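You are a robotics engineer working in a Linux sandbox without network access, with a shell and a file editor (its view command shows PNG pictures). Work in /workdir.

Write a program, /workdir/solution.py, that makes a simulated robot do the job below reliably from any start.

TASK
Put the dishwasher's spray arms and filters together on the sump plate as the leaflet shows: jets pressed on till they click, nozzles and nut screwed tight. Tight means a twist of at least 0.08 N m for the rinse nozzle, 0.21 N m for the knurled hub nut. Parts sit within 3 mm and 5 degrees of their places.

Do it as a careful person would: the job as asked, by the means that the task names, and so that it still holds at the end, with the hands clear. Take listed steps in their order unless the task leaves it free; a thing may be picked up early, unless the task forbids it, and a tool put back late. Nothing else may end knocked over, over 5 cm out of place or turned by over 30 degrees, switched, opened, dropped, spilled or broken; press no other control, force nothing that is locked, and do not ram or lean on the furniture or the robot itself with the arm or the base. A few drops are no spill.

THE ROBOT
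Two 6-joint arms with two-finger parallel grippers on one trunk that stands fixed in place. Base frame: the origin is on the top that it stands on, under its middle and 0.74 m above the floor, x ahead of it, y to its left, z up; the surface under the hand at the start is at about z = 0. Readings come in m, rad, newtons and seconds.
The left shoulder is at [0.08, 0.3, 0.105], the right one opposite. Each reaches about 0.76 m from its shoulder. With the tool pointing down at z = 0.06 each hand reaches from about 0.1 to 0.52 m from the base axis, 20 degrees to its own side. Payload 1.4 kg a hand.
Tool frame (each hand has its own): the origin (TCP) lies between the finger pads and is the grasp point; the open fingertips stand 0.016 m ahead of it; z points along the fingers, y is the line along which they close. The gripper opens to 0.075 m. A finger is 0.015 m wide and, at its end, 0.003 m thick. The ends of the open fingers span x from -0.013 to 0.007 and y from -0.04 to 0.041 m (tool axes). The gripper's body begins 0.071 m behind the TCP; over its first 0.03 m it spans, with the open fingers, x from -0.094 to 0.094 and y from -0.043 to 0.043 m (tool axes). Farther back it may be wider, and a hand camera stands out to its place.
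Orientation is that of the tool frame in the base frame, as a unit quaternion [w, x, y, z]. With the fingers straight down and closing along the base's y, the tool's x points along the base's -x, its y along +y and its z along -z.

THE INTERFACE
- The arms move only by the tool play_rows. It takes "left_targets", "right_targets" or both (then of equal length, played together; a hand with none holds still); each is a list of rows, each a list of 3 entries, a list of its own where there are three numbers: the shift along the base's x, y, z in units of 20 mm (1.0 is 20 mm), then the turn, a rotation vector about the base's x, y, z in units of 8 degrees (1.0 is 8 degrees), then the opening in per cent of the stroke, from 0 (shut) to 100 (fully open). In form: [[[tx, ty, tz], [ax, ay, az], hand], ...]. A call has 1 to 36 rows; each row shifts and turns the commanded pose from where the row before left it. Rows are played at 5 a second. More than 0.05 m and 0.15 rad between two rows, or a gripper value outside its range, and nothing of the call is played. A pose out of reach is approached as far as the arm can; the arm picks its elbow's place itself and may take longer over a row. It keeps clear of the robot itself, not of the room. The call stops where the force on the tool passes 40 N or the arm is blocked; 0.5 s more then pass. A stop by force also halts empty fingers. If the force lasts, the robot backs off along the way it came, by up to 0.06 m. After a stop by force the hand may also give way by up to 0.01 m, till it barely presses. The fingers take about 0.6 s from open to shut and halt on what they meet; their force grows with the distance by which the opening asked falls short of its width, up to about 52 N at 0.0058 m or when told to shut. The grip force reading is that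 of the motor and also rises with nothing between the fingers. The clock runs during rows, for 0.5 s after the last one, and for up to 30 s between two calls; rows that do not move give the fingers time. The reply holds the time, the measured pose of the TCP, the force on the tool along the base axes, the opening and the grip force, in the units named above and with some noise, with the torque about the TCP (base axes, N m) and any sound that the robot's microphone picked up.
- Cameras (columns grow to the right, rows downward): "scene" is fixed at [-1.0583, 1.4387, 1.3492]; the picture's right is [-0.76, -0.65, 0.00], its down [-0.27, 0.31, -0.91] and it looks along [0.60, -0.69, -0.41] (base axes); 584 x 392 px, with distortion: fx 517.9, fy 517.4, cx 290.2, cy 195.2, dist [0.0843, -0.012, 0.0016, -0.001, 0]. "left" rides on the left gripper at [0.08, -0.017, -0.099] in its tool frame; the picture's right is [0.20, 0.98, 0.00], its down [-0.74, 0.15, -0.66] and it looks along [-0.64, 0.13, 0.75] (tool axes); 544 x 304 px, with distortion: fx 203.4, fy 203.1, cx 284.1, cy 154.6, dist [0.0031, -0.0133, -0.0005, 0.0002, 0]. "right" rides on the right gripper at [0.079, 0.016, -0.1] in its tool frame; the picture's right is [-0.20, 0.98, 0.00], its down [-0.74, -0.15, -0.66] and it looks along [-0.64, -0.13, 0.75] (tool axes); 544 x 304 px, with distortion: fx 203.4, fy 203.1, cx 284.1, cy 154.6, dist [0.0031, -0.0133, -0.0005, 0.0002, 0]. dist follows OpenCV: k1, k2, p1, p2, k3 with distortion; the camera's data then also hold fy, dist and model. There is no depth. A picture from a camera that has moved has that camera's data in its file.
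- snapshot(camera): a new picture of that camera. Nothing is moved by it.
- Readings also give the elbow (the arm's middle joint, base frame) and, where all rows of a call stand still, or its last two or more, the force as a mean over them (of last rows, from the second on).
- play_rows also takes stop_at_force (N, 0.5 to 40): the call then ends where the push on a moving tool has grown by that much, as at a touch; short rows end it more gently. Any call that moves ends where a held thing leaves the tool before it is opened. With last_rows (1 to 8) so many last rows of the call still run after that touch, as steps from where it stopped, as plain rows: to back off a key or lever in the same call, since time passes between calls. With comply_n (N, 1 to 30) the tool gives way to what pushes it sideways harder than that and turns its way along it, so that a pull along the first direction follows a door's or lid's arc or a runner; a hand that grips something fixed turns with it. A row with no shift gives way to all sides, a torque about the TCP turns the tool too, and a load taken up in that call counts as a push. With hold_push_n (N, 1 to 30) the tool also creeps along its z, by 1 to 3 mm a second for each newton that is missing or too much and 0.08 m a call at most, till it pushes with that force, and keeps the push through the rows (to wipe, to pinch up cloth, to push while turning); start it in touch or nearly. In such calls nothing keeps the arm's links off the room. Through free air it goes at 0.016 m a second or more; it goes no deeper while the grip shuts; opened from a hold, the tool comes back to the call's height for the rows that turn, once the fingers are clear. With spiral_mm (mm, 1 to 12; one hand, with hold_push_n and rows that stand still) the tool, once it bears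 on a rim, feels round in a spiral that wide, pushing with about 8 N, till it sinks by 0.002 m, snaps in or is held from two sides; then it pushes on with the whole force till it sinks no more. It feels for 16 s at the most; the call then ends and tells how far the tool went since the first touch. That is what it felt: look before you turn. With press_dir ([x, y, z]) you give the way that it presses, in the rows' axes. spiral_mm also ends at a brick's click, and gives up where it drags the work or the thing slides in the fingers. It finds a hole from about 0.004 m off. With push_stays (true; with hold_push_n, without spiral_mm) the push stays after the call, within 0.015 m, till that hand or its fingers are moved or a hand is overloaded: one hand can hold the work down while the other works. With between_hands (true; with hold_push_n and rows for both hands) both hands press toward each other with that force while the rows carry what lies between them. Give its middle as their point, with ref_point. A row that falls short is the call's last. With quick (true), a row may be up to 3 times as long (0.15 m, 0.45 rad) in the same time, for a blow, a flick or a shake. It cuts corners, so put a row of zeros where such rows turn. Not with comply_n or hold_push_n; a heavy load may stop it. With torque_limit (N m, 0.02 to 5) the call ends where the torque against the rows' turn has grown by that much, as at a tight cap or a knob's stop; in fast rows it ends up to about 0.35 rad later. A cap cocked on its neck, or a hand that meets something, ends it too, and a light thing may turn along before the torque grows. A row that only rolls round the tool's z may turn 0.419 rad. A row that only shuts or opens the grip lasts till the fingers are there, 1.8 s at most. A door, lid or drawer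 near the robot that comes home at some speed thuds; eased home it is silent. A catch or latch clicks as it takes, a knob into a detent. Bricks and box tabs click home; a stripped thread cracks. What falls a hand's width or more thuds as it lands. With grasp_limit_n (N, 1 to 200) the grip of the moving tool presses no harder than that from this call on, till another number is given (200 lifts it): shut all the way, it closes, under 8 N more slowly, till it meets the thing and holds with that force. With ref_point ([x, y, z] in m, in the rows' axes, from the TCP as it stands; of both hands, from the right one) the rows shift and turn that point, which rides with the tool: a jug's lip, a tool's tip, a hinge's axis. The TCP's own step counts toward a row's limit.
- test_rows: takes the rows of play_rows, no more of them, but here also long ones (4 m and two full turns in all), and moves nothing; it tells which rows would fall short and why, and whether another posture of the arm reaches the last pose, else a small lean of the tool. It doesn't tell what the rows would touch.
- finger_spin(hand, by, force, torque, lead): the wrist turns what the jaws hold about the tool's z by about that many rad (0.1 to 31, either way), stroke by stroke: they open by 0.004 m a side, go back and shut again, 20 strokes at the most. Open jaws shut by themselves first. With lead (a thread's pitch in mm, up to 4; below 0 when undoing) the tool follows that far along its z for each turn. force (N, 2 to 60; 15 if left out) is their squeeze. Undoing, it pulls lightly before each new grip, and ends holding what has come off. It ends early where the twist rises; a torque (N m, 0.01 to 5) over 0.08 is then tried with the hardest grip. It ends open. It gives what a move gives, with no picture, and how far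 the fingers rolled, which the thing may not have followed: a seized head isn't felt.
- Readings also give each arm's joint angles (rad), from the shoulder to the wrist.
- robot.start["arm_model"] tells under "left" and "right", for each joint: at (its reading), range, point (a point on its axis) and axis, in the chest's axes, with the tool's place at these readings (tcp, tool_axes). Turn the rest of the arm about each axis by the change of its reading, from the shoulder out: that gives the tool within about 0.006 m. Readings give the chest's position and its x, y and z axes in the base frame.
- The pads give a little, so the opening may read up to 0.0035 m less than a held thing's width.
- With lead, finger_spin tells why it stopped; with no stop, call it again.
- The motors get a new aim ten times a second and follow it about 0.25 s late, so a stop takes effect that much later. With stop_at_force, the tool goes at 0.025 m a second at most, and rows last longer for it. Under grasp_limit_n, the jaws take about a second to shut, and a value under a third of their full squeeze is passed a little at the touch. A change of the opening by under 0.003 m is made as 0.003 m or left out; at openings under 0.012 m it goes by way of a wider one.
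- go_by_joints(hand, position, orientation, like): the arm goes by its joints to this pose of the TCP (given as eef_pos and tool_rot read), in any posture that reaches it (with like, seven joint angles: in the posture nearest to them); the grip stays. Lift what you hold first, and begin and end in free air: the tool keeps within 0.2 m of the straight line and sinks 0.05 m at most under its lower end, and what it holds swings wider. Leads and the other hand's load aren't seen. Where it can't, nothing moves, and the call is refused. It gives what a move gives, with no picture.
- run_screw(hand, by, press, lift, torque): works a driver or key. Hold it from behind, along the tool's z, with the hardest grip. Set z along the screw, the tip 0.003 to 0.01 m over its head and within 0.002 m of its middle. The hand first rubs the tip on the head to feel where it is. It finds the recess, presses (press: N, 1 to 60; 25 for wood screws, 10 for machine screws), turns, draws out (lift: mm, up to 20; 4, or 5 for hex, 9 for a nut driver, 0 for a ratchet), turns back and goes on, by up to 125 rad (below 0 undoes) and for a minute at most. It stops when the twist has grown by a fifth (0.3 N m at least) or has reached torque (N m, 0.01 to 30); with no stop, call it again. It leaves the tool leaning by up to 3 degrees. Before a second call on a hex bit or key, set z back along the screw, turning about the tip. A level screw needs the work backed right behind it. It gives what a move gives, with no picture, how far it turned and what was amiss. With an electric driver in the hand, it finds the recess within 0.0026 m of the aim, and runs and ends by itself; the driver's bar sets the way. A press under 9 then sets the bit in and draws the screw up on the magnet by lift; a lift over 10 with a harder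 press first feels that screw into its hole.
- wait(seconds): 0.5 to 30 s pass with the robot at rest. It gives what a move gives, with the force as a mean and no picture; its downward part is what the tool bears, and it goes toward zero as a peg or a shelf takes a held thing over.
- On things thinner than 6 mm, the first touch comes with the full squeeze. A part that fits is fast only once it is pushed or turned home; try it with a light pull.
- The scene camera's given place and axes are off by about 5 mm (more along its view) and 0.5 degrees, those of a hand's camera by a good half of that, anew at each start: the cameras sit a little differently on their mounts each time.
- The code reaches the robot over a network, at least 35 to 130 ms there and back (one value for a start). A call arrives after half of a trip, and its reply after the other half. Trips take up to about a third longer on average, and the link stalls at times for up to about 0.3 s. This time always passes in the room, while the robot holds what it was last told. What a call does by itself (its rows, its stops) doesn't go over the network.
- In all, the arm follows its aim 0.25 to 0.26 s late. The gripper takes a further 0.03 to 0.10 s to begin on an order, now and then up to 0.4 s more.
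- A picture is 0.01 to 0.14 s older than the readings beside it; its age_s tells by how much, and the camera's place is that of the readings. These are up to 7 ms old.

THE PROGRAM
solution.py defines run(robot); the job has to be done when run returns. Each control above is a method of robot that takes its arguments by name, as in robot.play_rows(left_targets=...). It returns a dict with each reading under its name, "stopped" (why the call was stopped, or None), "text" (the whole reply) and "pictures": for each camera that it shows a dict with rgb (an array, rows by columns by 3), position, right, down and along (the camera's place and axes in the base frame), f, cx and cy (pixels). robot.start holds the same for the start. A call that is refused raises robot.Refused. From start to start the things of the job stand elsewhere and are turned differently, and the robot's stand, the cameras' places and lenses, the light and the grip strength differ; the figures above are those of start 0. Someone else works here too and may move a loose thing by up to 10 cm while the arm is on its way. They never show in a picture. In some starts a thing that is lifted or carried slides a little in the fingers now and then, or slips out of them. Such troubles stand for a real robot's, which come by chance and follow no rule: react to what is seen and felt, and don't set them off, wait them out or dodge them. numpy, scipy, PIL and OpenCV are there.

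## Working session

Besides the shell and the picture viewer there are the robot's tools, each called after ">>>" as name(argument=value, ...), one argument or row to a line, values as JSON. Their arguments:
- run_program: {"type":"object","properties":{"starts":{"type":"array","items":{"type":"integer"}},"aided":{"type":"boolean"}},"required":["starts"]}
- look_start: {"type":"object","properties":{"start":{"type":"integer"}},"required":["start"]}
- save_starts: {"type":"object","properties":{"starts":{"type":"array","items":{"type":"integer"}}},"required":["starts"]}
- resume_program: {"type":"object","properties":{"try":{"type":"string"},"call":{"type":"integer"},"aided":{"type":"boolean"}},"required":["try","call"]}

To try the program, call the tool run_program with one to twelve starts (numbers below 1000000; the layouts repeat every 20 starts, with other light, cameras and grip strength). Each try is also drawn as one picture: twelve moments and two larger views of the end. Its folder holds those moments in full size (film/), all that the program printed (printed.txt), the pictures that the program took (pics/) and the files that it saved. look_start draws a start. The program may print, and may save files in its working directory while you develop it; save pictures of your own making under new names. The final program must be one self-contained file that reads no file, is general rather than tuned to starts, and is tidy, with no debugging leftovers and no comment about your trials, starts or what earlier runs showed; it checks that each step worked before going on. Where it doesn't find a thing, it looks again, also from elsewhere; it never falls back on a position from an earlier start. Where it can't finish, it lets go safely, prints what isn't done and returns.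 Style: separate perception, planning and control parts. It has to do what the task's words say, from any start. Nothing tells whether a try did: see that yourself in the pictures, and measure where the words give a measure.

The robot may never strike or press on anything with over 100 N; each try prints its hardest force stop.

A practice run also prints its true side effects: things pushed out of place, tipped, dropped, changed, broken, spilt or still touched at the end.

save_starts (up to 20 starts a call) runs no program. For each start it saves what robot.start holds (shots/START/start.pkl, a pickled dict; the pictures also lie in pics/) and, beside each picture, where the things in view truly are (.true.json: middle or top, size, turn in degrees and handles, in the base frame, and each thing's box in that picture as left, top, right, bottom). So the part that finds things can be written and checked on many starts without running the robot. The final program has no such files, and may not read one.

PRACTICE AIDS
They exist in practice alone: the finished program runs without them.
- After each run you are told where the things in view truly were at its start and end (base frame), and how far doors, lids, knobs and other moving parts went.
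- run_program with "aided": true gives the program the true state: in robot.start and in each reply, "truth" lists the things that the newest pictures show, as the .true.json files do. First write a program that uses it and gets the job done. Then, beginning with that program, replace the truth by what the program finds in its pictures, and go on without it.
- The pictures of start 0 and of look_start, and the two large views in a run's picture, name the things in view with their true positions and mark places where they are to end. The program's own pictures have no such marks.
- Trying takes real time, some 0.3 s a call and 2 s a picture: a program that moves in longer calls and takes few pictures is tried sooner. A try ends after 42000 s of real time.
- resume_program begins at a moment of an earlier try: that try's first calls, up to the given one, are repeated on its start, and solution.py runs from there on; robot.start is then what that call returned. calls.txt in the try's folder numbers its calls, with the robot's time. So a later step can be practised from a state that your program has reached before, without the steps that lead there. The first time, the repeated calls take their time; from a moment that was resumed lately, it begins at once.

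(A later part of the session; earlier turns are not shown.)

```bash
cd /workdir; cat src/30* src/40*
```

```text
# ======================================================================== perception: one picture

class Picture:
    """A hand camera's picture: its lens, its edges and its colours."""

    DIRECTIONS = 12
    BLURS = (1., 2.2, 5.)

    def __init__(self, data):
        self.rgb = data['rgb'].astype(np.float32)
        self.size = np.array(self.rgb.shape[1::-1])
        self.focus, self.centre = np.array([data['f'], data['fy']]), np.array([data['cx'], data['cy']])
        self.distortion = data['dist']
        axes = np.array([data['right'], data['down'], data['along']]).T
        self.read_pose = pose(Rotation.from_matrix(axes).as_matrix(), 1000 * np.array(data['position']))
        self.smooth = cv2.GaussianBlur(self.rgb, (0, 0), .5)
        self.maps = {}

    def project(self, points):
        """The pixels of points in the camera's frame."""
        depth = np.maximum(points[..., 2], 1.)
        x, y = points[..., 0] / depth, points[..., 1] / depth
        k1, k2, p1, p2, k3 = self.distortion
        r = np.minimum(x * x + y * y, 3.)
        gain = 1 + r * (k1 + r * (k2 + r * k3)) + 2 * p1 * y + 2 * p2 * x
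        return np.stack([x * gain + p2 * r, y * gain + p1 * r], -1) * self.focus + self.centre

    def contains(self, pixels, border=4):
        return np.all((pixels > border) & (pixels < self.size - 1 - border), axis=-1)

    def _indices(self, pixels):
        columns, rows = np.moveaxis((pixels + .5).astype(np.int32), -1, 0)
        return rows.clip(0, self.size[1] - 1), columns.clip(0, self.size[0] - 1)

    def _thin_edges(self):
        """For each direction, a map of the edges whose normal lies that way."""
        image = cv2.GaussianBlur(np.sqrt(self.rgb + 8), (0, 0), .8)
        dx, dy = cv2.Sobel(image, -1, 1, 0), cv2.Sobel(image, -1, 0, 1)
        xx, yy, xy = (dx * dx).sum(2), (dy * dy).sum(2), (dx * dy).sum(2)
        strength, angle = np.sqrt(np.hypot(xx - yy, 2 * xy)), np.arctan2(2 * xy, xx - yy) / 2
        rows, columns = np.indices(strength.shape, np.float32)
        beside = [cv2.remap(strength, columns + k * np.cos(angle), rows + k * np.sin(angle), cv2.INTER_LINEAR)
                  for k in (1, -1)]
        grain = np.percentile(strength, 30)
        ridge = (strength >= np.maximum(*beside)) * ((strength - 2.5 * grain) / (2 + 2 * grain)).clip(0, 1)
        return [(ridge * np.cos(angle - k * np.pi / self.DIRECTIONS) ** 12).astype(np.float32)
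                for k in range(self.DIRECTIONS)]

    def support(self, pixels, normals, level):
        """How well, from about 0 to 1, the picture has edges at these pixels; a higher level is more lenient."""
        if 'thin' not in self.maps:
            self.maps['thin'] = self._thin_edges()
        if level not in self.maps:
            blur = self.BLURS[level]
            self.maps[level] = np.array([
                np.minimum(2.5 * blur ** 1.15 * cv2.GaussianBlur(edges, (0, 0), blur), 1)
                - 2 * cv2.blur(edges, (31, 31)) for edges in self.maps['thin']])
        direction = np.rint(np.arctan2(normals[..., 1], normals[..., 0]) * self.DIRECTIONS / np.pi).astype(int)
        return self.maps[level][(direction % self.DIRECTIONS, *self._indices(pixels))] * self.contains(pixels, 1)

    def _colours(self):
        """For each colour, where the picture shows it, once the camera's colour cast is taken out."""
        image = cv2.GaussianBlur(self.rgb, (0, 0), 1) + 4
        pixels = image[::3, ::3].reshape(-1, 3)
        pixels, gains = pixels[(pixels.min(1) > 70) & (pixels.max(1) < 255)], np.ones(3)
        for limit in (.3, .2, .14):
            pale = pixels[np.ptp(pixels * gains, axis=1) < limit * pixels.max(1)]
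            gains = pale.mean() / pale.mean(0) if len(pale) > 100 else gains
        red, green, blue = np.moveaxis(image * gains, 2, 0)
        high, low = np.max([red, green, blue], 0), np.min([red, green, blue], 0)
        around = cv2.medianBlur(high.clip(0, 255).astype(np.uint8), 71)
        golden = (blue < .55 * green) & (green < red)
        return dict(yellow=golden & (green > .76 * red), brass=golden & (green < .86 * red),
                    green=(green > 1.25 * red) & (green > 1.1 * blue), blue=(blue > 1.5 * red) & (blue > 1.15 * green),
                    grey=high - low < .22 * high + 6, dark=(high - low < .3 * high + 8) & (high < .75 * around))

    def has_colour(self, pixels, colour):
        if colour not in self.maps:
            self.maps.update(self._colours())
        return self.maps[colour][self._indices(pixels)]

    def nearest_edges(self, pixels, normals, reach):
        """The offset along each normal of the best edge within reach, to a fraction of a pixel, and its strength."""
        offsets = np.arange(-np.ceil(2 * reach) - 2, np.ceil(2 * reach) + 3) / 2
        along, colours = normals[:, ::-1] * [1, -1], 0
        for shift in (-.8, 0, .8):
            grid = (pixels + shift * along)[:, None] + offsets[:, None] * normals[:, None]
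            colours += cv2.remap(self.smooth, grid.astype(np.float32), None, cv2.INTER_CUBIC,
                                 borderMode=cv2.BORDER_REPLICATE) / 3
        slope = np.sqrt(((colours[:, 2:] - colours[:, :-2]) ** 2).mean(2))
        before, peak, after = slope[:, :-2], slope[:, 1:-1], slope[:, 2:]
        places = offsets[2:-2] + .25 * (before - after) / np.minimum(before - 2 * peak + after, -1e-6)
        peak = peak * ((peak >= before) & (peak > after))
        best = np.arange(len(pixels)), np.argmax(peak * np.exp(-.5 * (places / (.6 * reach)) ** 2), axis=1)
        return places[best] * (peak[best] > 0), peak[best]


# ======================================================================== perception: the scene

def spread(shift, turn):
    """Six standard deviations: of a shift (one number or three), and of a turn in degrees (likewise)."""
    return np.r_[np.broadcast_to(shift, 3), np.broadcast_to(turn, 3) * DEG]


class Frame:
    """A pose within a parent frame, whose six errors are part of the scene's Kalman filter."""

    def __init__(self, scene, parent, local, deviation):
        self.parent, self.local, self.index = parent, local, scene.enrol(self, deviation)

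    def own_pose(self, error):
        return self.local @ twist(error)

    def own_twists(self):
        return adjoint(self.pose())

    def absorb(self, error):
        self.local = self.own_pose(error)

    def pose(self, errors=None):
        """The pose in the base frame, or what it would be with these corrections."""
        own = self.own_pose(np.zeros(6) if errors is None else errors[self.index])
        return own if self.parent is None else self.parent.pose(errors) @ own

    def twists(self, size):
        """How each error of the scene moves this frame, as twists in the base frame."""
        result = np.zeros((6, size)) if self.parent is None else self.parent.twists(size)
        result[:, self.index] += self.own_twists()
        return result

    def rides_on(self, frame):
        return self is frame or (self.parent is not None and self.parent.rides_on(frame))

    @property
    def place(self):
        return self.pose()[:3, 3]


class Joints(Frame):
    """The tool as the joint readings place it; its errors are the readings' offsets."""

    def __init__(self, scene, parent, kinematics):
        super().__init__(scene, parent, None, np.array([.5, .7, .7, 2.2, 2.2, 2.2]) * DEG)
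        self.kinematics, self.posture, self.offsets = kinematics, kinematics.home, np.zeros(6)

    def own_pose(self, error):
        return self.kinematics.tool(self.posture + self.offsets + error)

    def own_twists(self):
        return adjoint(self.parent.pose()) @ self.kinematics.jacobian(self.posture + self.offsets, np.zeros(3))

    def absorb(self, error):
        self.offsets = self.offsets + error


class Thing(Frame):
    def __init__(self, scene, shape, parent, local, deviation):
        super().__init__(scene, parent, local, deviation)
        self.shape = shape
        self.fit, self.seen = 1., 0.    # how well it matched the last picture, and what share of it was in view


class Hand:
    """Where an arm's tool and camera truly are, given its readings."""

    WANDER = spread(.8, .25)    # the error that changes from posture to posture

    def __init__(self, scene, start, side):
        self.scene, self.side, self.kinematics = scene, side, Kinematics(start, side)
        self.base = Frame(scene, None, np.eye(4), spread(15, (.5, .9, .3)))
        self.joints = Joints(scene, self.base, self.kinematics)
        self.flange = Frame(scene, self.joints, np.eye(4), spread((1, 1, 2), .1))
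        self.tool = Frame(scene, self.flange, np.eye(4), self.WANDER)
        mount = inverse(self.kinematics.home_tool) @ Picture(start['pictures'][side]).read_pose
        self.camera = Frame(scene, self.tool, pose(place=-2 * UP) @ mount, spread(2.5, .25))
        self.gap = 1000 * start[side + '_finger_gap']
        self.fingers = Thing(scene, hand_shapes(side, self.gap)[0], self.tool, np.eye(4), spread(.01, .01))
        scene.constrain(self.tool, None, spread(3, 90))

    def follow(self, posture, gap):
        """Takes in a new reading."""
        travel = length(posture - self.joints.posture)
        if travel > 3e-4:
            kept = np.exp(-(travel + .015) / .6)
            self.tool.local = twist(kept * untwist(self.tool.local))
            self.scene.loosen(self.tool, np.sqrt(1 - kept ** 2) * self.WANDER, kept)
        self.joints.posture = posture
        if abs(gap - self.gap) > .3:
            self.gap, self.fingers.shape = gap, hand_shapes(self.side, gap)[0]

    def tool_at(self, posture):
        """The tool's true pose at these readings."""
        return (self.base.local @ self.kinematics.tool(posture + self.joints.offsets)
                @ self.flange.local @ self.tool.local)

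    def posture_for(self, goal, near=None):
        """The readings at which the tool truly is at the goal, and their margin to the joints' limits."""
        goal = inverse(self.base.local) @ goal @ inverse(self.flange.local @ self.tool.local)
        posture, found = self.kinematics.solve(goal, None if near is None else near + self.joints.offsets)
        posture = posture - self.joints.offsets
        return posture, np.where(found, self.kinematics.margin(posture), -1.)


class Sight:
    """The edges of one thing that a camera should see."""

    def __init__(self, picture, camera, shape, where, screens):
        edges = shape.edges(transform(inverse(where), camera[:3, 3]))
        relative = inverse(camera) @ where
        points = transform(relative, edges[:, :3])
        pixels = picture.project(points)
        stretch = picture.project(points + .1 * edges[:, 3:] @ relative[:3, :3].T) - pixels
        visible = ~shape.hides(*self._rays(camera, where, transform(where, edges[:, :3])))
        whole = max(visible.sum(), 1)
        visible &= picture.contains(pixels) & (length(points[:, :2]) < 1.6 * points[:, 2]) & (length(stretch) > .01)
        for other, there in screens:
            if visible.any():
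                eye, rays = self._rays(camera, there, transform(where, edges[visible, :3]))
                if length(np.cross(rays / length(rays)[:, None], eye)).min() < np.hypot(other.reach, other.height):
                    visible[visible] = ~other.hides(eye, rays, skin=-1. if other.name == 'hand' else 0.)
        self.share = visible.sum() / whole
        self.own_points, self.points = edges[visible, :3], points[visible]
        self.normals = stretch[visible, ::-1] * [1, -1] / length(stretch[visible])[:, None]
        self.weights = np.minimum(length(stretch[visible]) * 10 / 3, 1)

    @staticmethod
    def _rays(camera, where, points):
        eye = transform(inverse(where), camera[:3, 3])
        return eye, transform(inverse(where), points) - eye

    def gradients(self, picture, points):
        """How far a twist of the thing, in the camera's frame, moves each edge along its normal."""
        pixels = picture.project(points)
        slopes = np.einsum('kni,ni->nk', picture.project(points + .01 * np.eye(3)[:, None]) - pixels, self.normals) * 100
        return np.c_[slopes, np.cross(points, slopes)]

    def match(self, picture, points):
        return self.weights @ picture.support(picture.project(points), self.normals, 0) / max(self.weights.sum(), 4)


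def best_shift(picture, points, normals, weights, twists, scales, random):
    """Searches a normal distribution for the motion of the points that best lays them on the picture's edges.

    One standard deviation of each unknown gives each point a twist, and moves it by about `scales` pixels.
    """
    moves = (twists[:, :3] + np.cross(twists[:, 3:], points[:, :, None], axis=1)).transpose(2, 0, 1)

    def scores(trials, level):
        pixels = picture.project(points + np.tensordot(trials, moves, 1))
        return picture.support(pixels, normals, level) @ weights - (trials ** 2).sum(-1) / 4

    effort = np.clip(np.log(np.prod(np.maximum(scales, 1))) / 5, .25, 1.5)
    trials = 1.3 * random.standard_normal((int(1500 * effort), len(scales)))
    trials = trials[np.argsort(-scores(trials, 1 + int(length(scales) > 12)))]
    for step, level, keep in ((3, 1, 48), (2, 1, 36), (1.4, 1, 24), (1.4, 1, 16), (1, 0, 12), (.7, 0, 6), (.5, 0, 4)):
        trials = trials[:int(np.ceil(keep * effort)), None]
        tries = random.standard_normal((len(trials), int(100 / keep ** .5), len(scales)))
        tries *= np.minimum(step / scales, .6) * (random.random(tries.shape) < 2.5 / len(scales))
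        trials = np.concatenate([trials, trials + tries], axis=1)
        score = scores(trials, level)
        trials = trials[np.arange(len(trials)), score.argmax(1)][np.argsort(-score.max(1))]
    return trials[0]


class Scene:
    """A Kalman filter over the poses of all things and the errors of both arms."""

    def __init__(self, start):
        self.frames, self.things, self.covariance = [], [], np.zeros((0, 0))
        self.random = np.random.default_rng(0)
        self.hands = {side: Hand(self, start, side) for side in ('left', 'right')}

    @property
    def size(self):
        return len(self.covariance)

    def remember(self):
        """The present state, for `recall` to return to."""
        return self.covariance.copy(), list(self.things), [(frame, dict(vars(frame))) for frame in self.frames]

    def recall(self, memory):
        covariance, things, states = memory
        self.covariance, self.things, self.frames = covariance.copy(), list(things), [frame for frame, _ in states]
        for frame, state in states:
            vars(frame).update(state)

    def enrol(self, frame, deviation):
        index = slice(self.size, self.size + 6)
        self.covariance = np.pad(self.covariance, (0, 6))
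        self.covariance[index, index] = np.diag(deviation ** 2)
        self.frames.append(frame)
        return index

    def add(self, shape, where, deviation, seen_by):
        """Enters a thing that stands on the table, located relative to the camera that saw it."""
        thing = Thing(self, shape, None, where, deviation * [0, 0, 1, 1, 1, 0] + spread((40, 40, 0), (0, 0, 20)))
        self.constrain(thing, seen_by, deviation + spread((0, 0, 99), (99, 99, 0)))
        self.things.append(thing)
        return thing

    def loosen(self, frame, deviation, kept=1.):
        """Makes a frame's pose less certain, as when it may have moved."""
        self.covariance[frame.index] *= kept
        self.covariance[:, frame.index] *= kept
        self.covariance[frame.index, frame.index] += np.diag(deviation ** 2)

    def relative_twists(self, frame, reference):
        twists = frame.twists(self.size) - (0 if reference is None else reference.twists(self.size))
        return adjoint(inverse(frame.pose())) @ twists

    def constrain(self, frame, reference, deviation, miss=np.zeros(6)):
        """Takes in that a frame's pose relative to another is off by `miss`, give or take the deviation."""
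        rows = self.relative_twists(frame, reference)
        gain = self.covariance @ rows.T @ np.linalg.inv(rows @ self.covariance @ rows.T + np.diag(deviation ** 2))
        self.covariance = self.covariance - gain @ rows @ self.covariance
        self._correct(gain @ miss)

    def reparent(self, thing, parent):
        """From now on the thing moves with another frame."""
        change = np.eye(self.size)
        change[thing.index] = self.relative_twists(thing, parent)
        self.covariance = change @ self.covariance @ change.T
        thing.local = thing.pose() if parent is None else inverse(parent.pose()) @ thing.pose()
        thing.parent = parent

    def put(self, thing, parent, local, deviation):
        """Forgets where the thing was, and takes it to be here."""
        thing.parent, thing.local = parent, local
        self.loosen(thing, deviation, kept=0.)

    def _correct(self, errors):
        for frame in self.frames:
            frame.absorb(errors[frame.index])

    def screens(self, without=()):
        """The shapes and poses of what can hide something."""
        return [(thing.shape, thing.pose()) for thing in self.things + [hand.fingers for hand in self.hands.values()]
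                if thing not in without and thing.shape is not TRAY]

    def _sights(self, picture, hand, things, errors):
        camera = hand.camera.pose(errors)
        screens = {thing: (thing.shape, thing.pose(errors))
                   for thing in self.things + [hand.fingers for hand in self.hands.values()]}
        sights = {}
        for thing in things:
            others = [screen for other, screen in screens.items() if other is not thing and other.shape is not TRAY]
            sight = Sight(picture, camera, *screens[thing], others)
            if sight.weights.sum() > 3:
                sights[thing] = sight
        return sights

    def _align(self, picture, sights, twists):
        """Coarse corrections, sought along the few directions in which the picture may differ most."""
        values, vectors = np.linalg.eigh(self.covariance)
        root = vectors * np.sqrt(values.clip(0))
        effect = np.zeros((self.size, self.size))
        for thing, sight in sights.items():
            rows = sight.gradients(picture, sight.points) * np.sqrt(sight.weights / sight.weights.sum())[:, None]
            effect += (twists[thing] @ root).T @ (rows.T @ rows) @ twists[thing] @ root
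        values, vectors = np.linalg.eigh(effect / np.sqrt(max(len(sights), 1)))
        large = np.flatnonzero(values > .12)[-10:]
        if values[-1] < .4:
            return np.zeros(self.size)
        modes, scales = root @ vectors[:, large], np.sqrt(values[large])
        samples = []
        for thing, sight in sights.items():
            every = slice(0, None, 1 + len(sight.points) // (900 // (len(sights) + 5)))
            weights = sight.weights[every] * 4 * np.sqrt(sight.weights.sum()) / sight.weights[every].sum()
            samples.append((sight.points[every], sight.normals[every], weights,
                            np.repeat([twists[thing] @ modes], len(weights), axis=0)))
        return modes @ best_shift(picture, *map(np.concatenate, zip(*samples)), scales, self.random)

    def _refine(self, picture, hand, sights, twists, errors):
        """Fine corrections, their covariance, and how well each thing then matches."""
        for reach in (3, 2.5, 2, 2, 1.5, 1.5):
            information, pull, fits = np.zeros((self.size, self.size)), np.zeros(self.size), {}
            camera = inverse(hand.camera.pose(errors))
            for thing, sight in sights.items():
                points = transform(camera @ thing.pose(errors), sight.own_points)
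                offsets, strength = picture.nearest_edges(picture.project(points), sight.normals, reach)
                weights = sight.weights * np.minimum(strength / 10, 1) ** 2 / (1 + (3 * offsets / reach) ** 2) ** 2
                fits[thing] = sight.match(picture, points)
                trust = np.clip(fits[thing] / .15 - .7, 0 if reach < 2.5 else .5, 1)
                weights *= trust * min(1, 2 / np.sqrt(weights.sum() + 1e-9)) / .3 ** 2
                rows = sight.gradients(picture, points)
                information += twists[thing].T @ (rows.T @ (rows * weights[:, None])) @ twists[thing]
                pull += twists[thing].T @ (rows.T @ (weights * offsets))
            covariance = np.linalg.solve(np.eye(self.size) + self.covariance @ information, self.covariance)
            errors = covariance @ (pull + information @ errors)
        return errors, (covariance + covariance.T) / 2, fits

    def observe(self, picture, hand, things=None, attempts=1):
        """Fits the things to a picture from this hand, and notes on each how well it matched."""
        things = self.things if things is None else things
        expected = self._sights(picture, hand, things, None)
        to_camera, camera_twists = adjoint(inverse(hand.camera.pose())), hand.camera.twists(self.size)
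        twists = {thing: to_camera @ (thing.twists(self.size) - camera_twists) for thing in things}
        results = []
        for _ in range(attempts):
            errors = self._align(picture, expected, twists)
            sights = self._sights(picture, hand, things, errors) if errors.any() else expected
            errors, covariance, fits = self._refine(picture, hand, sights, twists, errors)
            merit = sum(fit * np.sqrt(sights[thing].weights.sum()) for thing, fit in fits.items())
            results.append((merit, errors, covariance, fits, sights))
        _, errors, self.covariance, fits, sights = max(results, key=lambda result: result[0])
        self._correct(errors)
        for thing in things:
            thing.fit, thing.seen = (fits[thing], sights[thing].share) if thing in sights else (thing.fit, 0.)
```

```bash
cd /workdir; cat src/50* src/60* src/70* src/80*
```

```text
# ======================================================================== perception: finding things

class Finder:
    """Searches one picture for shapes that stand upright at a known height."""

    def __init__(self, scene, picture, hand):
        self.scene, self.picture, self.hand = scene, picture, hand
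        self.camera, self.fingers = hand.camera.pose(), (hand.fingers.shape, hand.fingers.pose())

    def _scores(self, shape, places, yaws, edges, level):
        """How well the edges and the colour of the shape match at each of these places."""
        view = inverse(self.camera)
        turns = view[:3, :3] @ Rotation.from_rotvec(yaws[:, None] * UP).as_matrix()
        origins = transform(view, places)[:, None]
        points = edges[:, :3] @ np.swapaxes(turns, 1, 2) + origins
        pixels = self.picture.project(points)
        along = self.picture.project(points + .1 * edges[:, 3:] @ np.swapaxes(turns, 1, 2)) - pixels
        matches = self.picture.support(pixels, along[..., ::-1] * [1, -1], level).mean(1)
        patch = self.picture.project(shape.patch @ np.swapaxes(turns, 1, 2) + origins)
        return matches * (.25 + .75 * self.picture.has_colour(patch, shape.colour).mean(1))

    def _outline(self, shape, where, count):
        """Some of the edges that the shape shows at this pose."""
        eye = transform(inverse(where), self.camera[:3, 3])
        edges = shape.edges(eye)
        edges = edges[~shape.hides(eye, edges[:, :3] - eye)]
        return edges[np.linspace(0, len(edges) - 1, min(count, len(edges))).astype(int)]

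    def _sweep(self, shape, centre, radius):
        """Scores a grid of places and turns."""
        large = shape.reach > 50
        steps = np.arange(-radius, radius + 1, 6. if large else 2.)
        places = centre + np.array([(x, y, 0) for x in steps for y in steps if np.hypot(x, y) <= radius])
        middles = transform(inverse(self.camera), places + shape.height / 2 * UP)
        pixels = self.picture.project(middles)
        wanted = self.picture.contains(pixels) & (length(middles[:, :2]) < 1.6 * middles[:, 2])
        if shape.colour != 'grey' and not large:
            wanted &= self.picture.has_colour(pixels, shape.colour)
        places = places[wanted]
        bearings = np.arctan2(*(np.vstack([places, centre]) - self.camera[:3, 3]).T[1::-1])
        swing = (bearings[:-1] - bearings[-1]) * (not large)
        found = [np.zeros((0, 5))]
        for yaw in np.arange(0, shape.period or 1e-3, (4 if large else 20) * DEG) if len(places) else ():
            edges = self._outline(shape, upright(*centre, yaw), 90 if large else 50)
            found.append(np.c_[self._scores(shape, places, yaw + swing, edges, 1 + large), places, yaw + swing])
        return np.vstack(found)

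    def _polish(self, shape, place, yaw):
        """The best pose near a rough one."""
        edges = self._outline(shape, upright(*place, yaw), 150)
        size = np.array([1, 1, 0, bool(shape.period) / shape.reach]) * (4 if shape.reach > 50 else 1.5)
        best = np.r_[place, yaw]
        for level, scale in ((1, 1), (1, .6), (0, .4), (0, .2)):
            trials = best + self.scene.random.standard_normal((120, 4)) * size * scale
            best = trials[np.argsort(-self._scores(shape, trials[:, :3], trials[:, 3], edges, level))[:6]].mean(0)
        return upright(*best)

    def rate(self, shape, where, screens):
        """How surely, from about 0 to 1, the shape is at this pose, allowing for what hides it."""
        sight = Sight(self.picture, self.camera, shape, where, screens)
        patch = transform(where, shape.patch)
        pixels = self.picture.project(transform(inverse(self.camera), patch))
        shown = self.picture.contains(pixels) & ~self.fingers[0].hides(*Sight._rays(self.camera, self.fingers[1], patch))
        colour = self.picture.has_colour(pixels[shown], shape.colour).mean() if shown.any() else 0
        return sight.match(self.picture, sight.points) * min(1, .2 + colour) * min(1, sight.share / .6)

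    def find(self, shape, centre, radius, count=1, screens=()):
        """The likeliest poses of the shape within the radius of a point, as (rating, pose), best first."""
        grid, results = self._sweep(shape, np.asarray(centre, float), radius), []
        while len(grid) and len(results) < count + 4:
            _, *place, yaw = grid[grid[:, 0].argmax()]
            where = self._polish(shape, np.array(place), yaw)
            results.append((self.rate(shape, where, [self.fingers, *screens]), where))
            turned = np.abs(wrap(grid[:, 4] - yaw, shape.period or 1)) * shape.reach
            grid = grid[np.maximum(length(grid[:, 1:4] - place), turned) > min(shape.reach, 16)]
        return sorted(results, key=lambda result: -result[0])


# ======================================================================== planning

PAD = np.array([1., 0., 8.])    # where the pads hold a part, in the tool frame


def tool_pose(point, heading, lean):
    """The tool with its pads at the point, closing level, and leaning toward the heading. Takes arrays too."""
    heading, lean = np.broadcast_arrays(heading, lean)
    turn = Rotation.from_euler('ZY', np.stack([heading, np.pi - lean], -1).reshape(-1, 2)).as_matrix()
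    result = np.zeros((*heading.shape, 4, 4))
    result[..., :3, :3], result[..., 3, 3] = turn.reshape(*heading.shape, 3, 3), 1
    result[..., :3, 3] = point - result[..., :3, :3] @ PAD
    return result


def heading_of(tool):
    return np.arctan2(-tool[..., 0, 1], tool[..., 1, 1])


def lean_of(tool):
    return np.arctan2(-tool[..., 2, 0], -tool[..., 2, 2])


def shifted(poses, shift):
    result = np.array(poses)
    result[..., :3, 3] += shift
    return result


class Grip:
    """How a kind of part is held: its width, how high the fingertips end, and how its flats repeat."""

    def __init__(self, width, tips, period=0.):
        self.width, self.tips, self.period = width, tips, period

    def tools(self, where, heading, lean):
        height = self.tips + (FINGERTIP - PAD[2]) * np.cos(lean) + (7 - PAD[0]) * np.abs(np.sin(lean))
        return tool_pose(where[:3, 3] + np.multiply.outer(height, UP), heading, lean)

    def headings(self, where):
        return yaw_of(where) + np.arange(0, 2 * np.pi - 1e-6, self.period or 15 * DEG)


GRIPS = {CUP: Grip(15.2, 31), PIPE: Grip(23.2, 74), BUSH: Grip(31.8, 3), WASH_ARM: Grip(39.6, 3, np.pi),
         JET: Grip(15.8, 3), SLEEVE: Grip(25.2, 9), RINSE_ARM: Grip(29, 2.5, np.pi),
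         NOZZLE: Grip(16.9, 2.5, np.pi / 3), COLLAR: Grip(27.6, 1.5), NUT: Grip(31, 4)}


class Seat:
    """Where a part belongs: a pose on another thing, entered straight down from `entry` above it."""

    def __init__(self, shape, on, local, entry):
        self.shape, self.on, self.local, self.entry = shape, on, local, entry

    def pose(self):
        return self.on.pose() @ self.local


class Plan:
    """Which hand takes a part, how it leans, and its headings when taking and when fitting the part."""

    def __init__(self, cost, side, lean, taking, fitting):
        self.cost, self.side, self.lean, self.taking, self.fitting = cost, side, lean, taking, fitting


class Planner:
    LEANS = np.arange(0, 51, 5) * DEG
    ROOM = 18.  # kept from everything on the way

    def __init__(self, scene):
        self.scene = scene

    def clearance(self, hand, tools, gap, ignoring=(), loaded=False):
        """How near the hand, and what it holds if loaded, comes to anything at each of these poses."""
        shape = hand_shapes(hand.side, gap)[1]
        load = [thing for thing in self.scene.things if thing.rides_on(hand.tool)]
        bodies = [(shape, tools)] + [(thing.shape, tools @ thing.local) for thing in load if loaded]
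        obstacles = [(thing.shape, thing.pose()) for thing in self.scene.things
                     if thing not in load and thing not in ignoring]
        obstacles += [(hand_shapes(other.side, other.gap)[1], other.tool.pose())
                      for other in self.scene.hands.values() if other is not hand and loaded]
        obstacles += [(SHOULDER, upright(*other.kinematics.base[:2])) for other in self.scene.hands.values()]
        result = np.full(len(tools), 60.)
        for body, poses in bodies:
            points = body.points @ np.swapaxes(poses[:, :3, :3], 1, 2) + poses[:, None, :3, 3]
            result = np.minimum(result, points[..., 2].min(1))
            low, high = points.min(1), points.max(1)
            for obstacle, where in obstacles:
                others = transform(where, obstacle.points)
                near = np.all((others.min(0) < high + 25) & (others.max(0) > low - 25), axis=1)
                if near.any():
                    inward = obstacle.distance(transform(inverse(where), points[near])).min(1)
                    outward = body.distance((others - poses[near, None, :3, 3]) @ poses[near, :3, :3]).min(1)
                    result[near] = np.min([result[near], inward, outward], axis=0)
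        return result

    def _costs(self, hand, tools, rises, gap, ignoring):
        """What speaks against each tool pose, which must also be reached when risen by each of the rises."""
        postures, margins = hand.posture_for(np.array([shifted(tools, rise * UP) for rise in rises]))
        margins, costs = margins.min(0), np.full(len(tools), np.inf)
        able = margins > 2 * DEG
        if able.any():
            room = self.clearance(hand, shifted(tools[able], rises[0] * UP), gap, ignoring)
            reach = length(tools[able, :2, 3] - hand.kinematics.base[:2])
            costs[able] = (np.where(room > 0.5, 3 / room.clip(.5, 10), np.inf) + 6 * DEG / margins[able].clip(0, .3)
                           + .5 * postures[0, able, 5] ** 2 + (reach / 400) ** 2)
        return costs

    def plans(self, thing, seat, sides=('left', 'right'), swing=0.):
        """The ways to bring a part to its seat, best first. There the hand must be able to swing both ways."""
        grip, plans = GRIPS[thing.shape], []
        spare = 10. * (thing.shape is BUSH)
        for side in sides:
            hand, ends = self.scene.hands[side], []
            for where, rises, swings in ((thing.pose(), (0, 30), (0,)),
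                                         (seat.pose(), (spare, seat.entry + 12), {-swing, 0, swing})):
                free = len(ends) and thing.shape is NOZZLE
                headings = Grip(0, 0).headings(where) if free else grip.headings(where)
                heading, lean = (each.ravel() for each in np.meshgrid(headings, self.LEANS))
                costs = np.mean([self._costs(hand, grip.tools(where, heading + turn, lean), rises, grip.width + 12,
                                             [thing]) for turn in swings], axis=0).reshape(len(self.LEANS), -1)
                ends.append((costs.min(1), headings[costs.argmin(1)]))
            (taking_costs, takings), (fitting_costs, fittings) = ends
            costs = taking_costs + fitting_costs + (self.LEANS / (20 * DEG)) ** 2
            plans += [Plan(cost, side, *rest) for cost, *rest in zip(costs, self.LEANS, takings, fittings)
                      if np.isfinite(cost)]
        return sorted(plans, key=lambda plan: plan.cost)

    def _detours(self, hand, posture):
        """The posture itself, and others above it and nearer to the shoulder."""
        tool = hand.tool_at(posture)
        point, heading, lean = transform(tool, PAD), heading_of(tool), lean_of(tool)
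        inward = np.r_[hand.kinematics.base[:2] - point[:2], 0]
        detours = [posture]
        for rise, back in ((20, 0), (45, 0), (80, 0), (120, 0), (170, 0), (40, .2), (90, .2), (150, .3)):
            tools = tool_pose(point + rise * UP + back * inward, heading, lean + np.arange(0, 41, 8) * DEG)
            postures, margins = hand.posture_for(tools, np.tile(posture, (len(tools), 1)))
            detours += list(postures[margins > DEG][:1])
        return detours

    def path(self, hand, goal):
        """Postures through which the hand, with what it holds, gets to the goal posture untouched."""
        start = hand.joints.posture
        ends = hand.tool_at(np.array([start, goal]))
        end_room = self.clearance(hand, ends, hand.gap, loaded=True)
        known = {}

        def shortfall(a, b):
            key = a.tobytes() + b.tobytes()
            if key not in known:
                tools = hand.tool_at(np.linspace(a, b, int(length(b - a) / .03) + 3))
                wanted = (end_room - 1 + .15 * length(tools[:, None, :3, 3] - ends[:, :3, 3])).min(1)
                known[key] = (wanted.clip(None, self.ROOM) - self.clearance(hand, tools, hand.gap, loaded=True)).max()
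            return known[key]

        routes = [(start, a, b, goal) for a in self._detours(hand, start) for b in self._detours(hand, goal)]
        for route in sorted(routes, key=lambda route: length(np.diff(route, axis=0)).sum()):
            if all(shortfall(route[i], route[i + 1]) <= 0 for i in (0, 2, 1)):
                return [b for a, b in zip(route, route[1:]) if a is not b] or [goal]
        raise Trouble('there is no free way for the %s hand' % hand.side)


class Trouble(Exception):
    """A step did not go as it should."""


# ======================================================================== control

class Link:
    """The robot's interface. Every reading that comes back is passed on to the scene."""

    def __init__(self, robot, scene):
        self.robot, self.scene, self.reply = robot, scene, None
        self._take(robot.start)

    def _take(self, reply):
        self.reply = reply
        for side, hand in self.scene.hands.items():
            hand.follow(hand.kinematics.read(reply, side), 1000 * reply[side + '_finger_gap'])

    def call(self, name, **arguments):
        self._take(getattr(self.robot, name)(**arguments))
        return self.reply

    def picture(self, side):
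        return Picture(self.robot.snapshot(camera=side)['pictures'][side])


class Friction:
    """Learns how far each joint trails its command, and how far the command lies from where it is thought to."""

    def __init__(self):
        self.lags = np.array([4.5, 7, 6, 4, 4, 4]) / 1000
        self.covariance = np.diag(np.r_[spread(2, .3), np.full(6, 1.5e-3)] ** 2)

    def expect(self, posture, commands):
        """Where the joints come to rest, and which way each last slid."""
        ways = np.zeros(6)
        for command in commands:
            reached = posture.clip(command - self.lags, command + self.lags)
            ways, posture = np.where(reached == posture, ways, np.sign(reached - posture)), reached
        return posture, ways

    def doubt(self, deviation):
        self.covariance += np.diag(np.r_[deviation, np.full(6, 1.5e-4)] ** 2)

    def learn(self, jacobian, ways, miss):
        """Takes in by how much the joints missed, and returns the error of the commanded pose."""
        rows = np.hstack([np.linalg.inv(jacobian), -np.diag(ways)]) * np.abs(ways)[:, None]
        gain = self.covariance @ rows.T @ np.linalg.inv(rows @ self.covariance @ rows.T + np.eye(6) * 1.8e-3 ** 2)
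        self.covariance -= gain @ rows @ self.covariance
        change = gain @ miss
        self.lags = (self.lags + change[6:]).clip(.001, .016)
        return change[:3], change[3:6]


class Arm:
    """Moves one soft arm, leading each joint by as much as its friction holds it back."""

    STIFFNESS = np.array([80, 80, 80, 10, 10, 10]) * 1000     # in newton millimetres a radian
    STROKE = 75.

    def __init__(self, link, side):
        self.link, self.side, self.hand = link, side, link.scene.hands[side]
        self.kinematics, self.friction = self.hand.kinematics, Friction()
        self.command, self.opening = self.kinematics.tool(self.posture), self.STROKE

    @property
    def posture(self):
        return self.hand.joints.posture

    @property
    def tool(self):
        return self.hand.tool.pose()

    @property
    def force(self):
        return np.array(self.link.reply[self.side + '_wrist_force'])

    @property
    def torque(self):
        return np.array(self.link.reply[self.side + '_torque'])

    def _send(self, commands, **options):
        """Plays a row, or as many as it takes, for each commanded pose."""
        rows = []
        for command in commands:
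            shift, turn = difference(command, self.command)
            count = int(max(length(shift) / 48, length(turn) / .145)) + 1
            rows += count * [[(shift / count / 20).tolist(), (turn / count / (8 * DEG)).tolist(),
                              self.opening / self.STROKE * 100]]
            self.command = command
        for first in range(0, len(rows), 36):
            reply = self.link.call('play_rows', **{self.side + '_targets': rows[first:first + 36]}, **options)
            if reply['stopped']:
                self.command = self.kinematics.tool(self.posture)
                self.friction.doubt(spread(3, .5))
                raise Trouble('the %s arm %s' % (self.side, reply['stopped']))
        return reply

    def play(self, postures, free=True, **options):
        """Commands these postures, and returns how far the tool ends from where friction alone would leave it."""
        expected, ways = self.friction.expect(self.posture, postures)
        self.friction.doubt(spread(1, .1) * np.sqrt(.02 + length(expected - self.posture)))
        self._send(list(self.kinematics.tool(np.array(postures))), **options)
        reached = self.kinematics.tool(self.posture)
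        if free:
            jacobian = self.kinematics.jacobian(self.posture, reached[:3, 3])
            self.command = moved(self.command, *self.friction.learn(jacobian, ways, self.posture - expected))
        return reached[:3, 3] - self.kinematics.tool(expected)[:3, 3]

    def _led(self, posture, start):
        return posture + self.friction.lags * np.clip((posture - start) / .0015, -1, 1)

    def travel(self, postures, stride=35.):
        """Passes through the postures and eases into the last."""
        commands = [self.posture]
        for posture in postures:
            start, end = commands[-1], self._led(posture, commands[-1])
            tools = self.kinematics.tool(np.linspace(start, end, 9))
            shift = length(np.diff(tools[:, :3, 3], axis=0)).max() * 8
            turn = length(rotation_vector(tools[1:, :3, :3] @ np.swapaxes(tools[:-1, :3, :3], 1, 2))).max() * 8
            commands += list(np.linspace(start, end, int(max(shift / stride, turn / .125)) + 2)[1:])
        last, before = commands.pop(), commands[-1]
        self.play(commands[1:] + [before + share * (last - before) for share in (.65, .92, 1)])

    def posture_for(self, goal):
        posture, margin = self.hand.posture_for(goal, self.posture)
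        if margin < 0:
            raise Trouble('the %s arm cannot reach far enough' % self.side)
        return posture

    def follow(self, goals, force=0., torque=0., free=False, **options):
        """Takes the tool through these poses, a row for each, while its pads push down and twist clockwise."""
        postures = [self.posture] + [self.posture_for(goal) for goal in goals]
        commands = []
        for i, posture in enumerate(postures[1:]):
            true = posture + self.hand.joints.offsets
            jacobian = self.kinematics.jacobian(true, transform(self.kinematics.tool(true), PAD))
            load = np.r_[-force * UP, -1000 * torque * UP] @ jacobian
            commands.append(self._led(posture, postures[max(0, i - 2)]) + load / self.STIFFNESS)
        return self.play(commands + commands[-1:], free, **options)

    def glide(self, goal, stride=8., free=True, **options):
        """Moves the tool straight to the goal; returns the miss as `play` does."""
        start = self.tool
        shift, turn = difference(goal, start)
        shares = np.linspace(0, 1, int(max(length(shift) / stride, length(turn) / .1)) + 2)[1:]
        return self.follow([moved(start, share * shift, share * turn) for share in shares], free=free, **options)

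    def settle(self, goal, tolerance=.4, tries=6):
        """Brings the pads to within the tolerance of the goal, sideways, and about twice that in height."""
        for _ in range(tries):
            miss = transform(self.tool, PAD) - transform(goal, PAD)
            if length(miss * [1, 1, .4]) < tolerance and length(difference(goal, self.tool)[1]) < 1.5 * tolerance * DEG:
                break
            self.glide(goal)

    def open(self, gap):
        self.opening = min(gap, self.STROKE)
        self._send([self.command] * 2)

    def shut(self, force=200):
        self.opening = 0.
        self._send([self.command] * 3, grasp_limit_n=force)


# ======================================================================== the job

class Job:
    def __init__(self, robot):
        self.scene = Scene(robot.start)
        self.link, self.planner = Link(robot, self.scene), Planner(self.scene)
        self.arms = {side: Arm(self.link, side) for side in self.scene.hands}
        for side, hand in self.scene.hands.items():
            self.scene.observe(Picture(robot.start['pictures'][side]), hand, [hand.fingers])

    def look(self, arm, attempts=1):
        picture = self.link.picture(arm.side)
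        self.scene.observe(picture, arm.hand, self.scene.things + [arm.hand.fingers], attempts)
        return picture

    def go(self, arm, goal):
        posture, margin = arm.hand.posture_for(goal)
        if margin < 0:
            raise Trouble('the %s arm cannot reach far enough' % arm.side)
        arm.travel(self.planner.path(arm.hand, posture))

    def park(self, arm):
        outward = np.sign(arm.kinematics.base[1])
        self.go(arm, tool_pose(arm.kinematics.base + [130, 150 * outward, 120], 50 * DEG * outward, 20 * DEG))

    def take(self, thing, plan):
        arm, grip = self.arms[plan.side], GRIPS[thing.shape]
        turn = plan.taking - yaw_of(thing.pose())

        def grasp(rise=0.):
            heading = yaw_of(thing.pose()) + turn if grip.period else plan.taking
            return shifted(grip.tools(thing.pose(), heading, plan.lean), rise * UP)

        above = thing.shape.height - grip.tips + 6
        arm.open(grip.width + 14)
        self.go(arm, grasp(30))
        self.look(arm)
        arm.glide(grasp(above))
        self.look(arm)
        arm.glide(grasp())
        arm.settle(grasp(), .8)
        arm.shut()
        self.scene.loosen(thing, spread((1, 1, 0), (0, 0, 3 * bool(grip.period))))
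        self.look(arm)
        self.scene.reparent(thing, arm.hand.tool)
        arm.glide(shifted(arm.tool, 28 * UP))

    def holding(self, arm, thing, seat, heading, rise):
        """The tool's pose at which the part that it holds stands upright above its seat."""
        where = shifted(seat.pose(), rise * UP)
        turn = heading - heading_of(where @ inverse(thing.local))
        period = np.pi if thing.shape.reach > 50 else 0
        return where @ upright(yaw=turn - (wrap(turn, period) if period else 0)) @ inverse(thing.local)
```

```bash
cd /workdir; cat dev/dbg.py; cat tmp/t3.py; cat tmp/grid.py; cat tmp/c1.py
```

```text
import sys; sys.path.insert(0,'/workdir/dev'); sys.path.insert(0,'/workdir/tmp')
import pickle, time
from sol import *
np.set_printoptions(suppress=True,linewidth=200,precision=2)
SH={s.name:s for s in (PLATE,CUP,PIPE,BUSH,WASH_ARM,SLEEVE,RINSE_ARM,COLLAR,NUT,JET,NOZZLE)}
def overlay(scene,pic,hand,things=None,s=3,crop=None):
    im=cv2.resize(pic.rgb[:,:,::-1].astype('u1'),None,fx=s,fy=s,interpolation=cv2.INTER_CUBIC)
    for t,si in scene._sights(pic,hand,scene.things if things is None else things,np.zeros(scene.size)).items():
        for p in pic.project(si.points): cv2.circle(im,tuple(np.round(((p+.5)*s-.5)*16).astype(int)),12,(0,0,255),-1,cv2.LINE_AA,4)
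    if crop: im=im[crop[1]*s:crop[3]*s,crop[0]*s:crop[2]*s]
    return im
def truth_pose(t):
    c=np.array(t['centre'])*1e3; s=SH[t['name']]
    return upright(c[0],c[1],t['foot_top_z'][0]*1e3,np.radians(t['yaw']+(90 if s is PLATE else 0)))
def feed(scene,r):
    for h,H in scene.hands.items(): H.follow(H.kinematics.read(r,h),1e3*r[h+'_finger_gap'])
class Rec:
    def __init__(s,robot):
        s.robot=robot; s.start=robot.start; s.log=[('start',{},s.strip(robot.start))]; s.Refused=robot.Refused
    def strip(s,r):
        r=dict(r); r['pictures']={k:{a:b for a,b in v.items() if a!='rgb'} for k,v in r.get('pictures',{}).items()}; return r
    def __getattr__(s,n):
        def f(**k):
            r=getattr(s.robot,n)(**k); s.log.append((n,k,s.strip(r))); return r
        return f
    def save(s): pickle.dump(s.log,open('log.pkl','wb'))
def load_log(run,start=None):
    import glob
    d=glob.glob(f'/workdir/runs/{int(run):03d}_start'+('*' if start is None else str(start)))[0]; log=pickle.load(open(d+'/log.pkl','rb'))
    files=sorted(f for f in glob.glob(d+'/pics/*.png') if '/000_' not in f); k=0
    snaps=[x for x in log[1:] if x[2]['pictures']]; files=[f for f in files if 'scene' not in f]
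    for h,p in log[0][2]['pictures'].items(): p['file']=f'{d}/pics/000_{h}.png'
    for x,f in zip(snaps[::-1],files[::-1]):
        for h,p in x[2]['pictures'].items(): p['file']=f; assert h in f,(h,f)
    return log
def with_rgb(r):
    r=dict(r); r['pictures']={h:{**p,'rgb':cv2.imread(p['file'])[:,:,::-1]} for h,p in r['pictures'].items()}; return r
def all_truth(n):
    import json,glob
    return json.load(open(f'/workdir/shots/{n}/pics/000_scene.true.json'))['things']
def union_truth(n):
    import json
    out=[]
    for c in ('scene','left','right'):
        for t in json.load(open(f'/workdir/shots/{n%20}/pics/000_{c}.true.json'))['things']:
            if t['name'] in SH and not any(u['name']==t['name'] and np.allclose(u['centre'],t['centre'],atol=.004) for u in out): out.append(t)
    return out
def truth_scene(sc,n):
    for t in union_truth(n):
        s=SH[t['name']]; sc.things.append(Thing(sc,s,None,truth_pose(t),spread((1,1,.2),(.1,.1,1 if s.period else .01))))
    for t in sc.things:
        if t.shape is PLATE: return t
def seats_of(plate,wash,rinse):
    S=[Seat(CUP,plate,upright(*a,PLATE_FLOOR),13) for a in SEATS]+[Seat(PIPE,plate,upright(*SOCKET,PLATE_FLOOR),20)]
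    def ring(s,z,yaw=0): return Seat(s,plate,upright(0,0,z,yaw),SPINDLE_TOP-z)
    S+=[ring(BUSH,52),ring(WASH_ARM,64,90*DEG)]
    S+=[Seat(JET,wash,upright(k*x,0,17),8) for k in (1,-1) for x in JET_STUDS]
    S+=[ring(SLEEVE,81),ring(RINSE_ARM,105,35*DEG)]
    S+=[Seat(NOZZLE,rinse,upright(k*x,0,14),8) for k in (1,-1) for x in NOZZLE_STUDS]
    return S+[ring(COLLAR,121),ring(NUT,129)]
def tell(job,thing,ref=None):
    """estimate vs truth of the nearest thing of that name in the last reply"""
    T=[t for t in job.link.robot.log[-1][2].get('truth',[]) if t['name']==thing.shape.name]
    if not T: return 'no truth'
    t=min(T,key=lambda t:length(np.array(t['centre'][:2])*1e3-thing.place[:2]))
    return 'true %s z%s yaw %s tilt %s'%(np.array(t['centre'][:2])*1e3,np.array(t['foot_top_z'])*1e3,t['yaw'],t['tilt'])
def sounds(r):
    known=('t:','left_','right_','chest','head','left joints','right joints')
    return [l for l in r['text'].split('\n') if not l.startswith(known)]
import sol as _sol
_G={id(v):k for k,v in vars(_sol).items() if isinstance(v,(Shape,))}
class _P(pickle.Pickler):
    def persistent_id(s,o):
        if isinstance(o,Rec): return 'rec'
        if isinstance(o,Shape): return _G.get(id(o))
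def save_state(state,rec,name=None):
    n=rec.first+len(rec.log)-1
    _P(open('state_%d.pkl'%n,'wb')).dump(state); return n
def load_state(run,n,rec):
    import glob
    class U(pickle.Unpickler):
        def persistent_load(s,k): return rec if k=='rec' else getattr(_sol,k)
    if rec: rec.first=n
    return U(open(glob.glob('/workdir/runs/%03d_*/state_%d.pkl'%(run,n))[0],'rb')).load()
Rec.first=0
def trace_looks():
    look0=Job.look
    def look(job,arm,*a,**k):
        p=look0(job,arm,*a,**k); rec=job.link.robot; sc=job.scene
        cv2.imwrite('o%03d.jpg'%(rec.first+len(rec.log)-1),overlay(sc,p,arm.hand,sc.things+[arm.hand.fingers],2)[::-1,::-1]); return p
    Job.look=look
def replay(run,start=None):
    """yields (index,name,args,reply,picture or None)"""
    import glob,os
    d=glob.glob('/workdir/runs/%03d_start%s'%(run,'*' if start is None else start))[0]; log=pickle.load(open(d+'/log.pkl','rb'))
    files=sorted((f for f in glob.glob(d+'/pics/*.png') if '/000_' not in f and 'scene' not in f),key=lambda f:int(os.path.basename(f).split('_')[0]))
    n=sum(x[0]=='snapshot' for x in log); files=iter(files[len(files)-n:])
    for i,(name,k,r) in enumerate(log):
        yield i,name,k,r,(Picture({**r['pictures'][k['camera']],'rgb':cv2.imread(next(files))[:,:,::-1]}) if name=='snapshot' else None)
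import sys; sys.path.insert(0,'dev')
from dbg import *
from grid import grid
ims=[]
for s in (0,1,2,4,6,10,13,17):
    log=load_log(7,s); st=with_rgb(log[0][2]); sc=Scene(st); feed(sc,st)
    for h,H in sc.hands.items(): sc.observe(Picture(st['pictures'][h]),H,[H.fingers])
    seen=set()
    for n,k,r in log[1:]:
        if n!='snapshot': feed(sc,r); continue
        h=k['camera']; H=sc.hands[h]
        if h in seen: continue
        seen.add(h); pic=Picture(with_rgb(r)['pictures'][h]); t=time.time()
        res=Finder(sc,pic,H).find(TRAY,(340,310 if h=='left' else -330,0),190); t1=time.time()
        tr=sc.add(TRAY,res[0][1],spread((12,12,.1),(.05,.05,4)),H.camera)
        sc.observe(pic,H,[tr,H.fingers],attempts=2)
        print(s,h,[(round(a,2),*map(int,untwist(w)[[0,1,5]]*[1,1,57])) for a,w in res[:3]],'fit',round(tr.fit,2),tr.place,H.joints.offsets*57.3,round(t1-t,1),round(time.time()-t1,1))
        if s in (1,10,17): ims.append(overlay(sc,pic,H,None,2))
grid(ims,s=0.85,cols=2)
import sys, cv2, numpy as np
def grid(files,out='/workdir/tmp/g.png',s=1.5,cols=2,rot=True,crop=None):
    ims=[]
    for f in files:
        im=cv2.imread(f) if isinstance(f,str) else f
        if crop: im=im[crop[1]:crop[3],crop[0]:crop[2]]
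        if rot: im=im[::-1,::-1]
        im=cv2.resize(np.ascontiguousarray(im),None,fx=s,fy=s,interpolation=cv2.INTER_CUBIC)
        if isinstance(f,str): cv2.putText(im,f.split('/')[-1],(5,18),0,0.6,(0,0,255),2)
        ims.append(im)
    while len(ims)%cols: ims.append(ims[0]*0)
    cv2.imwrite(out,np.vstack([np.hstack(ims[i:i+cols]) for i in range(0,len(ims),cols)]))
if __name__=='__main__':
    grid(sys.argv[3:],s=float(sys.argv[1]),cols=int(sys.argv[2]))
import sys; sys.path.insert(0,'dev'); sys.path.insert(0,'tmp')
from dbg import *
from grid import grid
ims=[]
C=dict(yellow=(0,255,255),brass=(0,100,255),green=(0,200,0),blue=(255,0,0),grey=(200,200,200),dark=(60,60,60))
for s in (0,4,6,10,17):
    P=[(k['camera'],p) for i,n,k,r,p in replay(7,s) if p]
    L=[p for a,p in P if a=='left']; R=[p for a,p in P if a=='right']
    for p in (L[1],R[1]):
        m=p._colours(); im=np.full(p.rgb.shape,(255,200,255),'u1')
        for k in ('grey','dark','green','blue','yellow','brass'): im[m[k]]=C[k]
        im[m['yellow']&m['brass']]=(0,180,255)
        ims+=[p.rgb[:200,60:480,::-1].astype('u1'),im[:200,60:480]]
grid(ims,s=.9,cols=4)
```

View /workdir/start0/pics/000_scene.png

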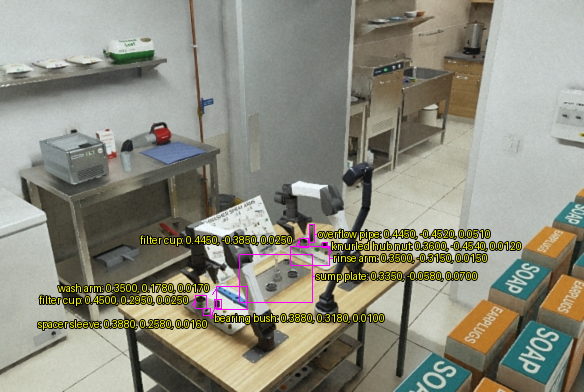

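```bash
cd /workdir; ls runs/007_start1/pics | head -40; python3 tmp/grid.py 1.2 3 $(ls runs/007_start1/pics/*left.png) $(ls runs/007_start1/pics/*right.png); cat runs/007_start1/solution.py | head -60
```

```text
000_left.json
000_left.png
000_right.json
000_right.png
000_scene.json
000_scene.png
002_left.json
002_left.png
004_left.json
004_left.png
007_left.json
007_left.png
009_left.json
009_left.png
012_left.json
012_left.png
033_right.json
033_right.png
035_right.json
035_right.png
038_right.json
038_right.png
040_right.json
040_right.png
043_right.json
043_right.png
import sys; sys.path.insert(0,'/workdir/dev')
from dbg import *
def run(robot):
    rec=Rec(robot); sc=Scene(rec.start); link=Link(rec,sc); rng=np.random.default_rng(1); data=[]
    try:
        for side,sg in (('left',1),('right',-1)):
            A=Arm(link,side)
            def go(p,h,l,snap=True):
                q,m=A.hand.posture_for(tool_pose(p,h*DEG,l*DEG)); 
                if m<0: print('unreach',p,m); return
                q0=A.posture; A.travel(q); data.append((side,'big',q0,A.command,A.posture))
                if snap: link.picture(side)
            go((260,300*sg,175),0,15)
            go((320,300*sg,160),-35*sg,5)
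            go((300,320*sg,175),25*sg,25)
            go((230,170*sg,185),-35*sg,15)
            go((300,120*sg,190),-60*sg,20)
            go((330,250*sg,130),-10*sg,0,False)
            q=A.posture.copy(); way=np.ones(6)
            for i in range(14):
                way*=np.where(rng.random(6)<.35,-1,1)
                q0=A.posture; c=A.posture+way*(A.friction+rng.uniform(0,.008,6)); A.play([c]); data.append((side,'small',q0,A.command,A.posture))
            go((260,320*sg,175),0,15,False)
    finally: rec.save(); pickle.dump(data,open('fr.pkl','wb'))
```

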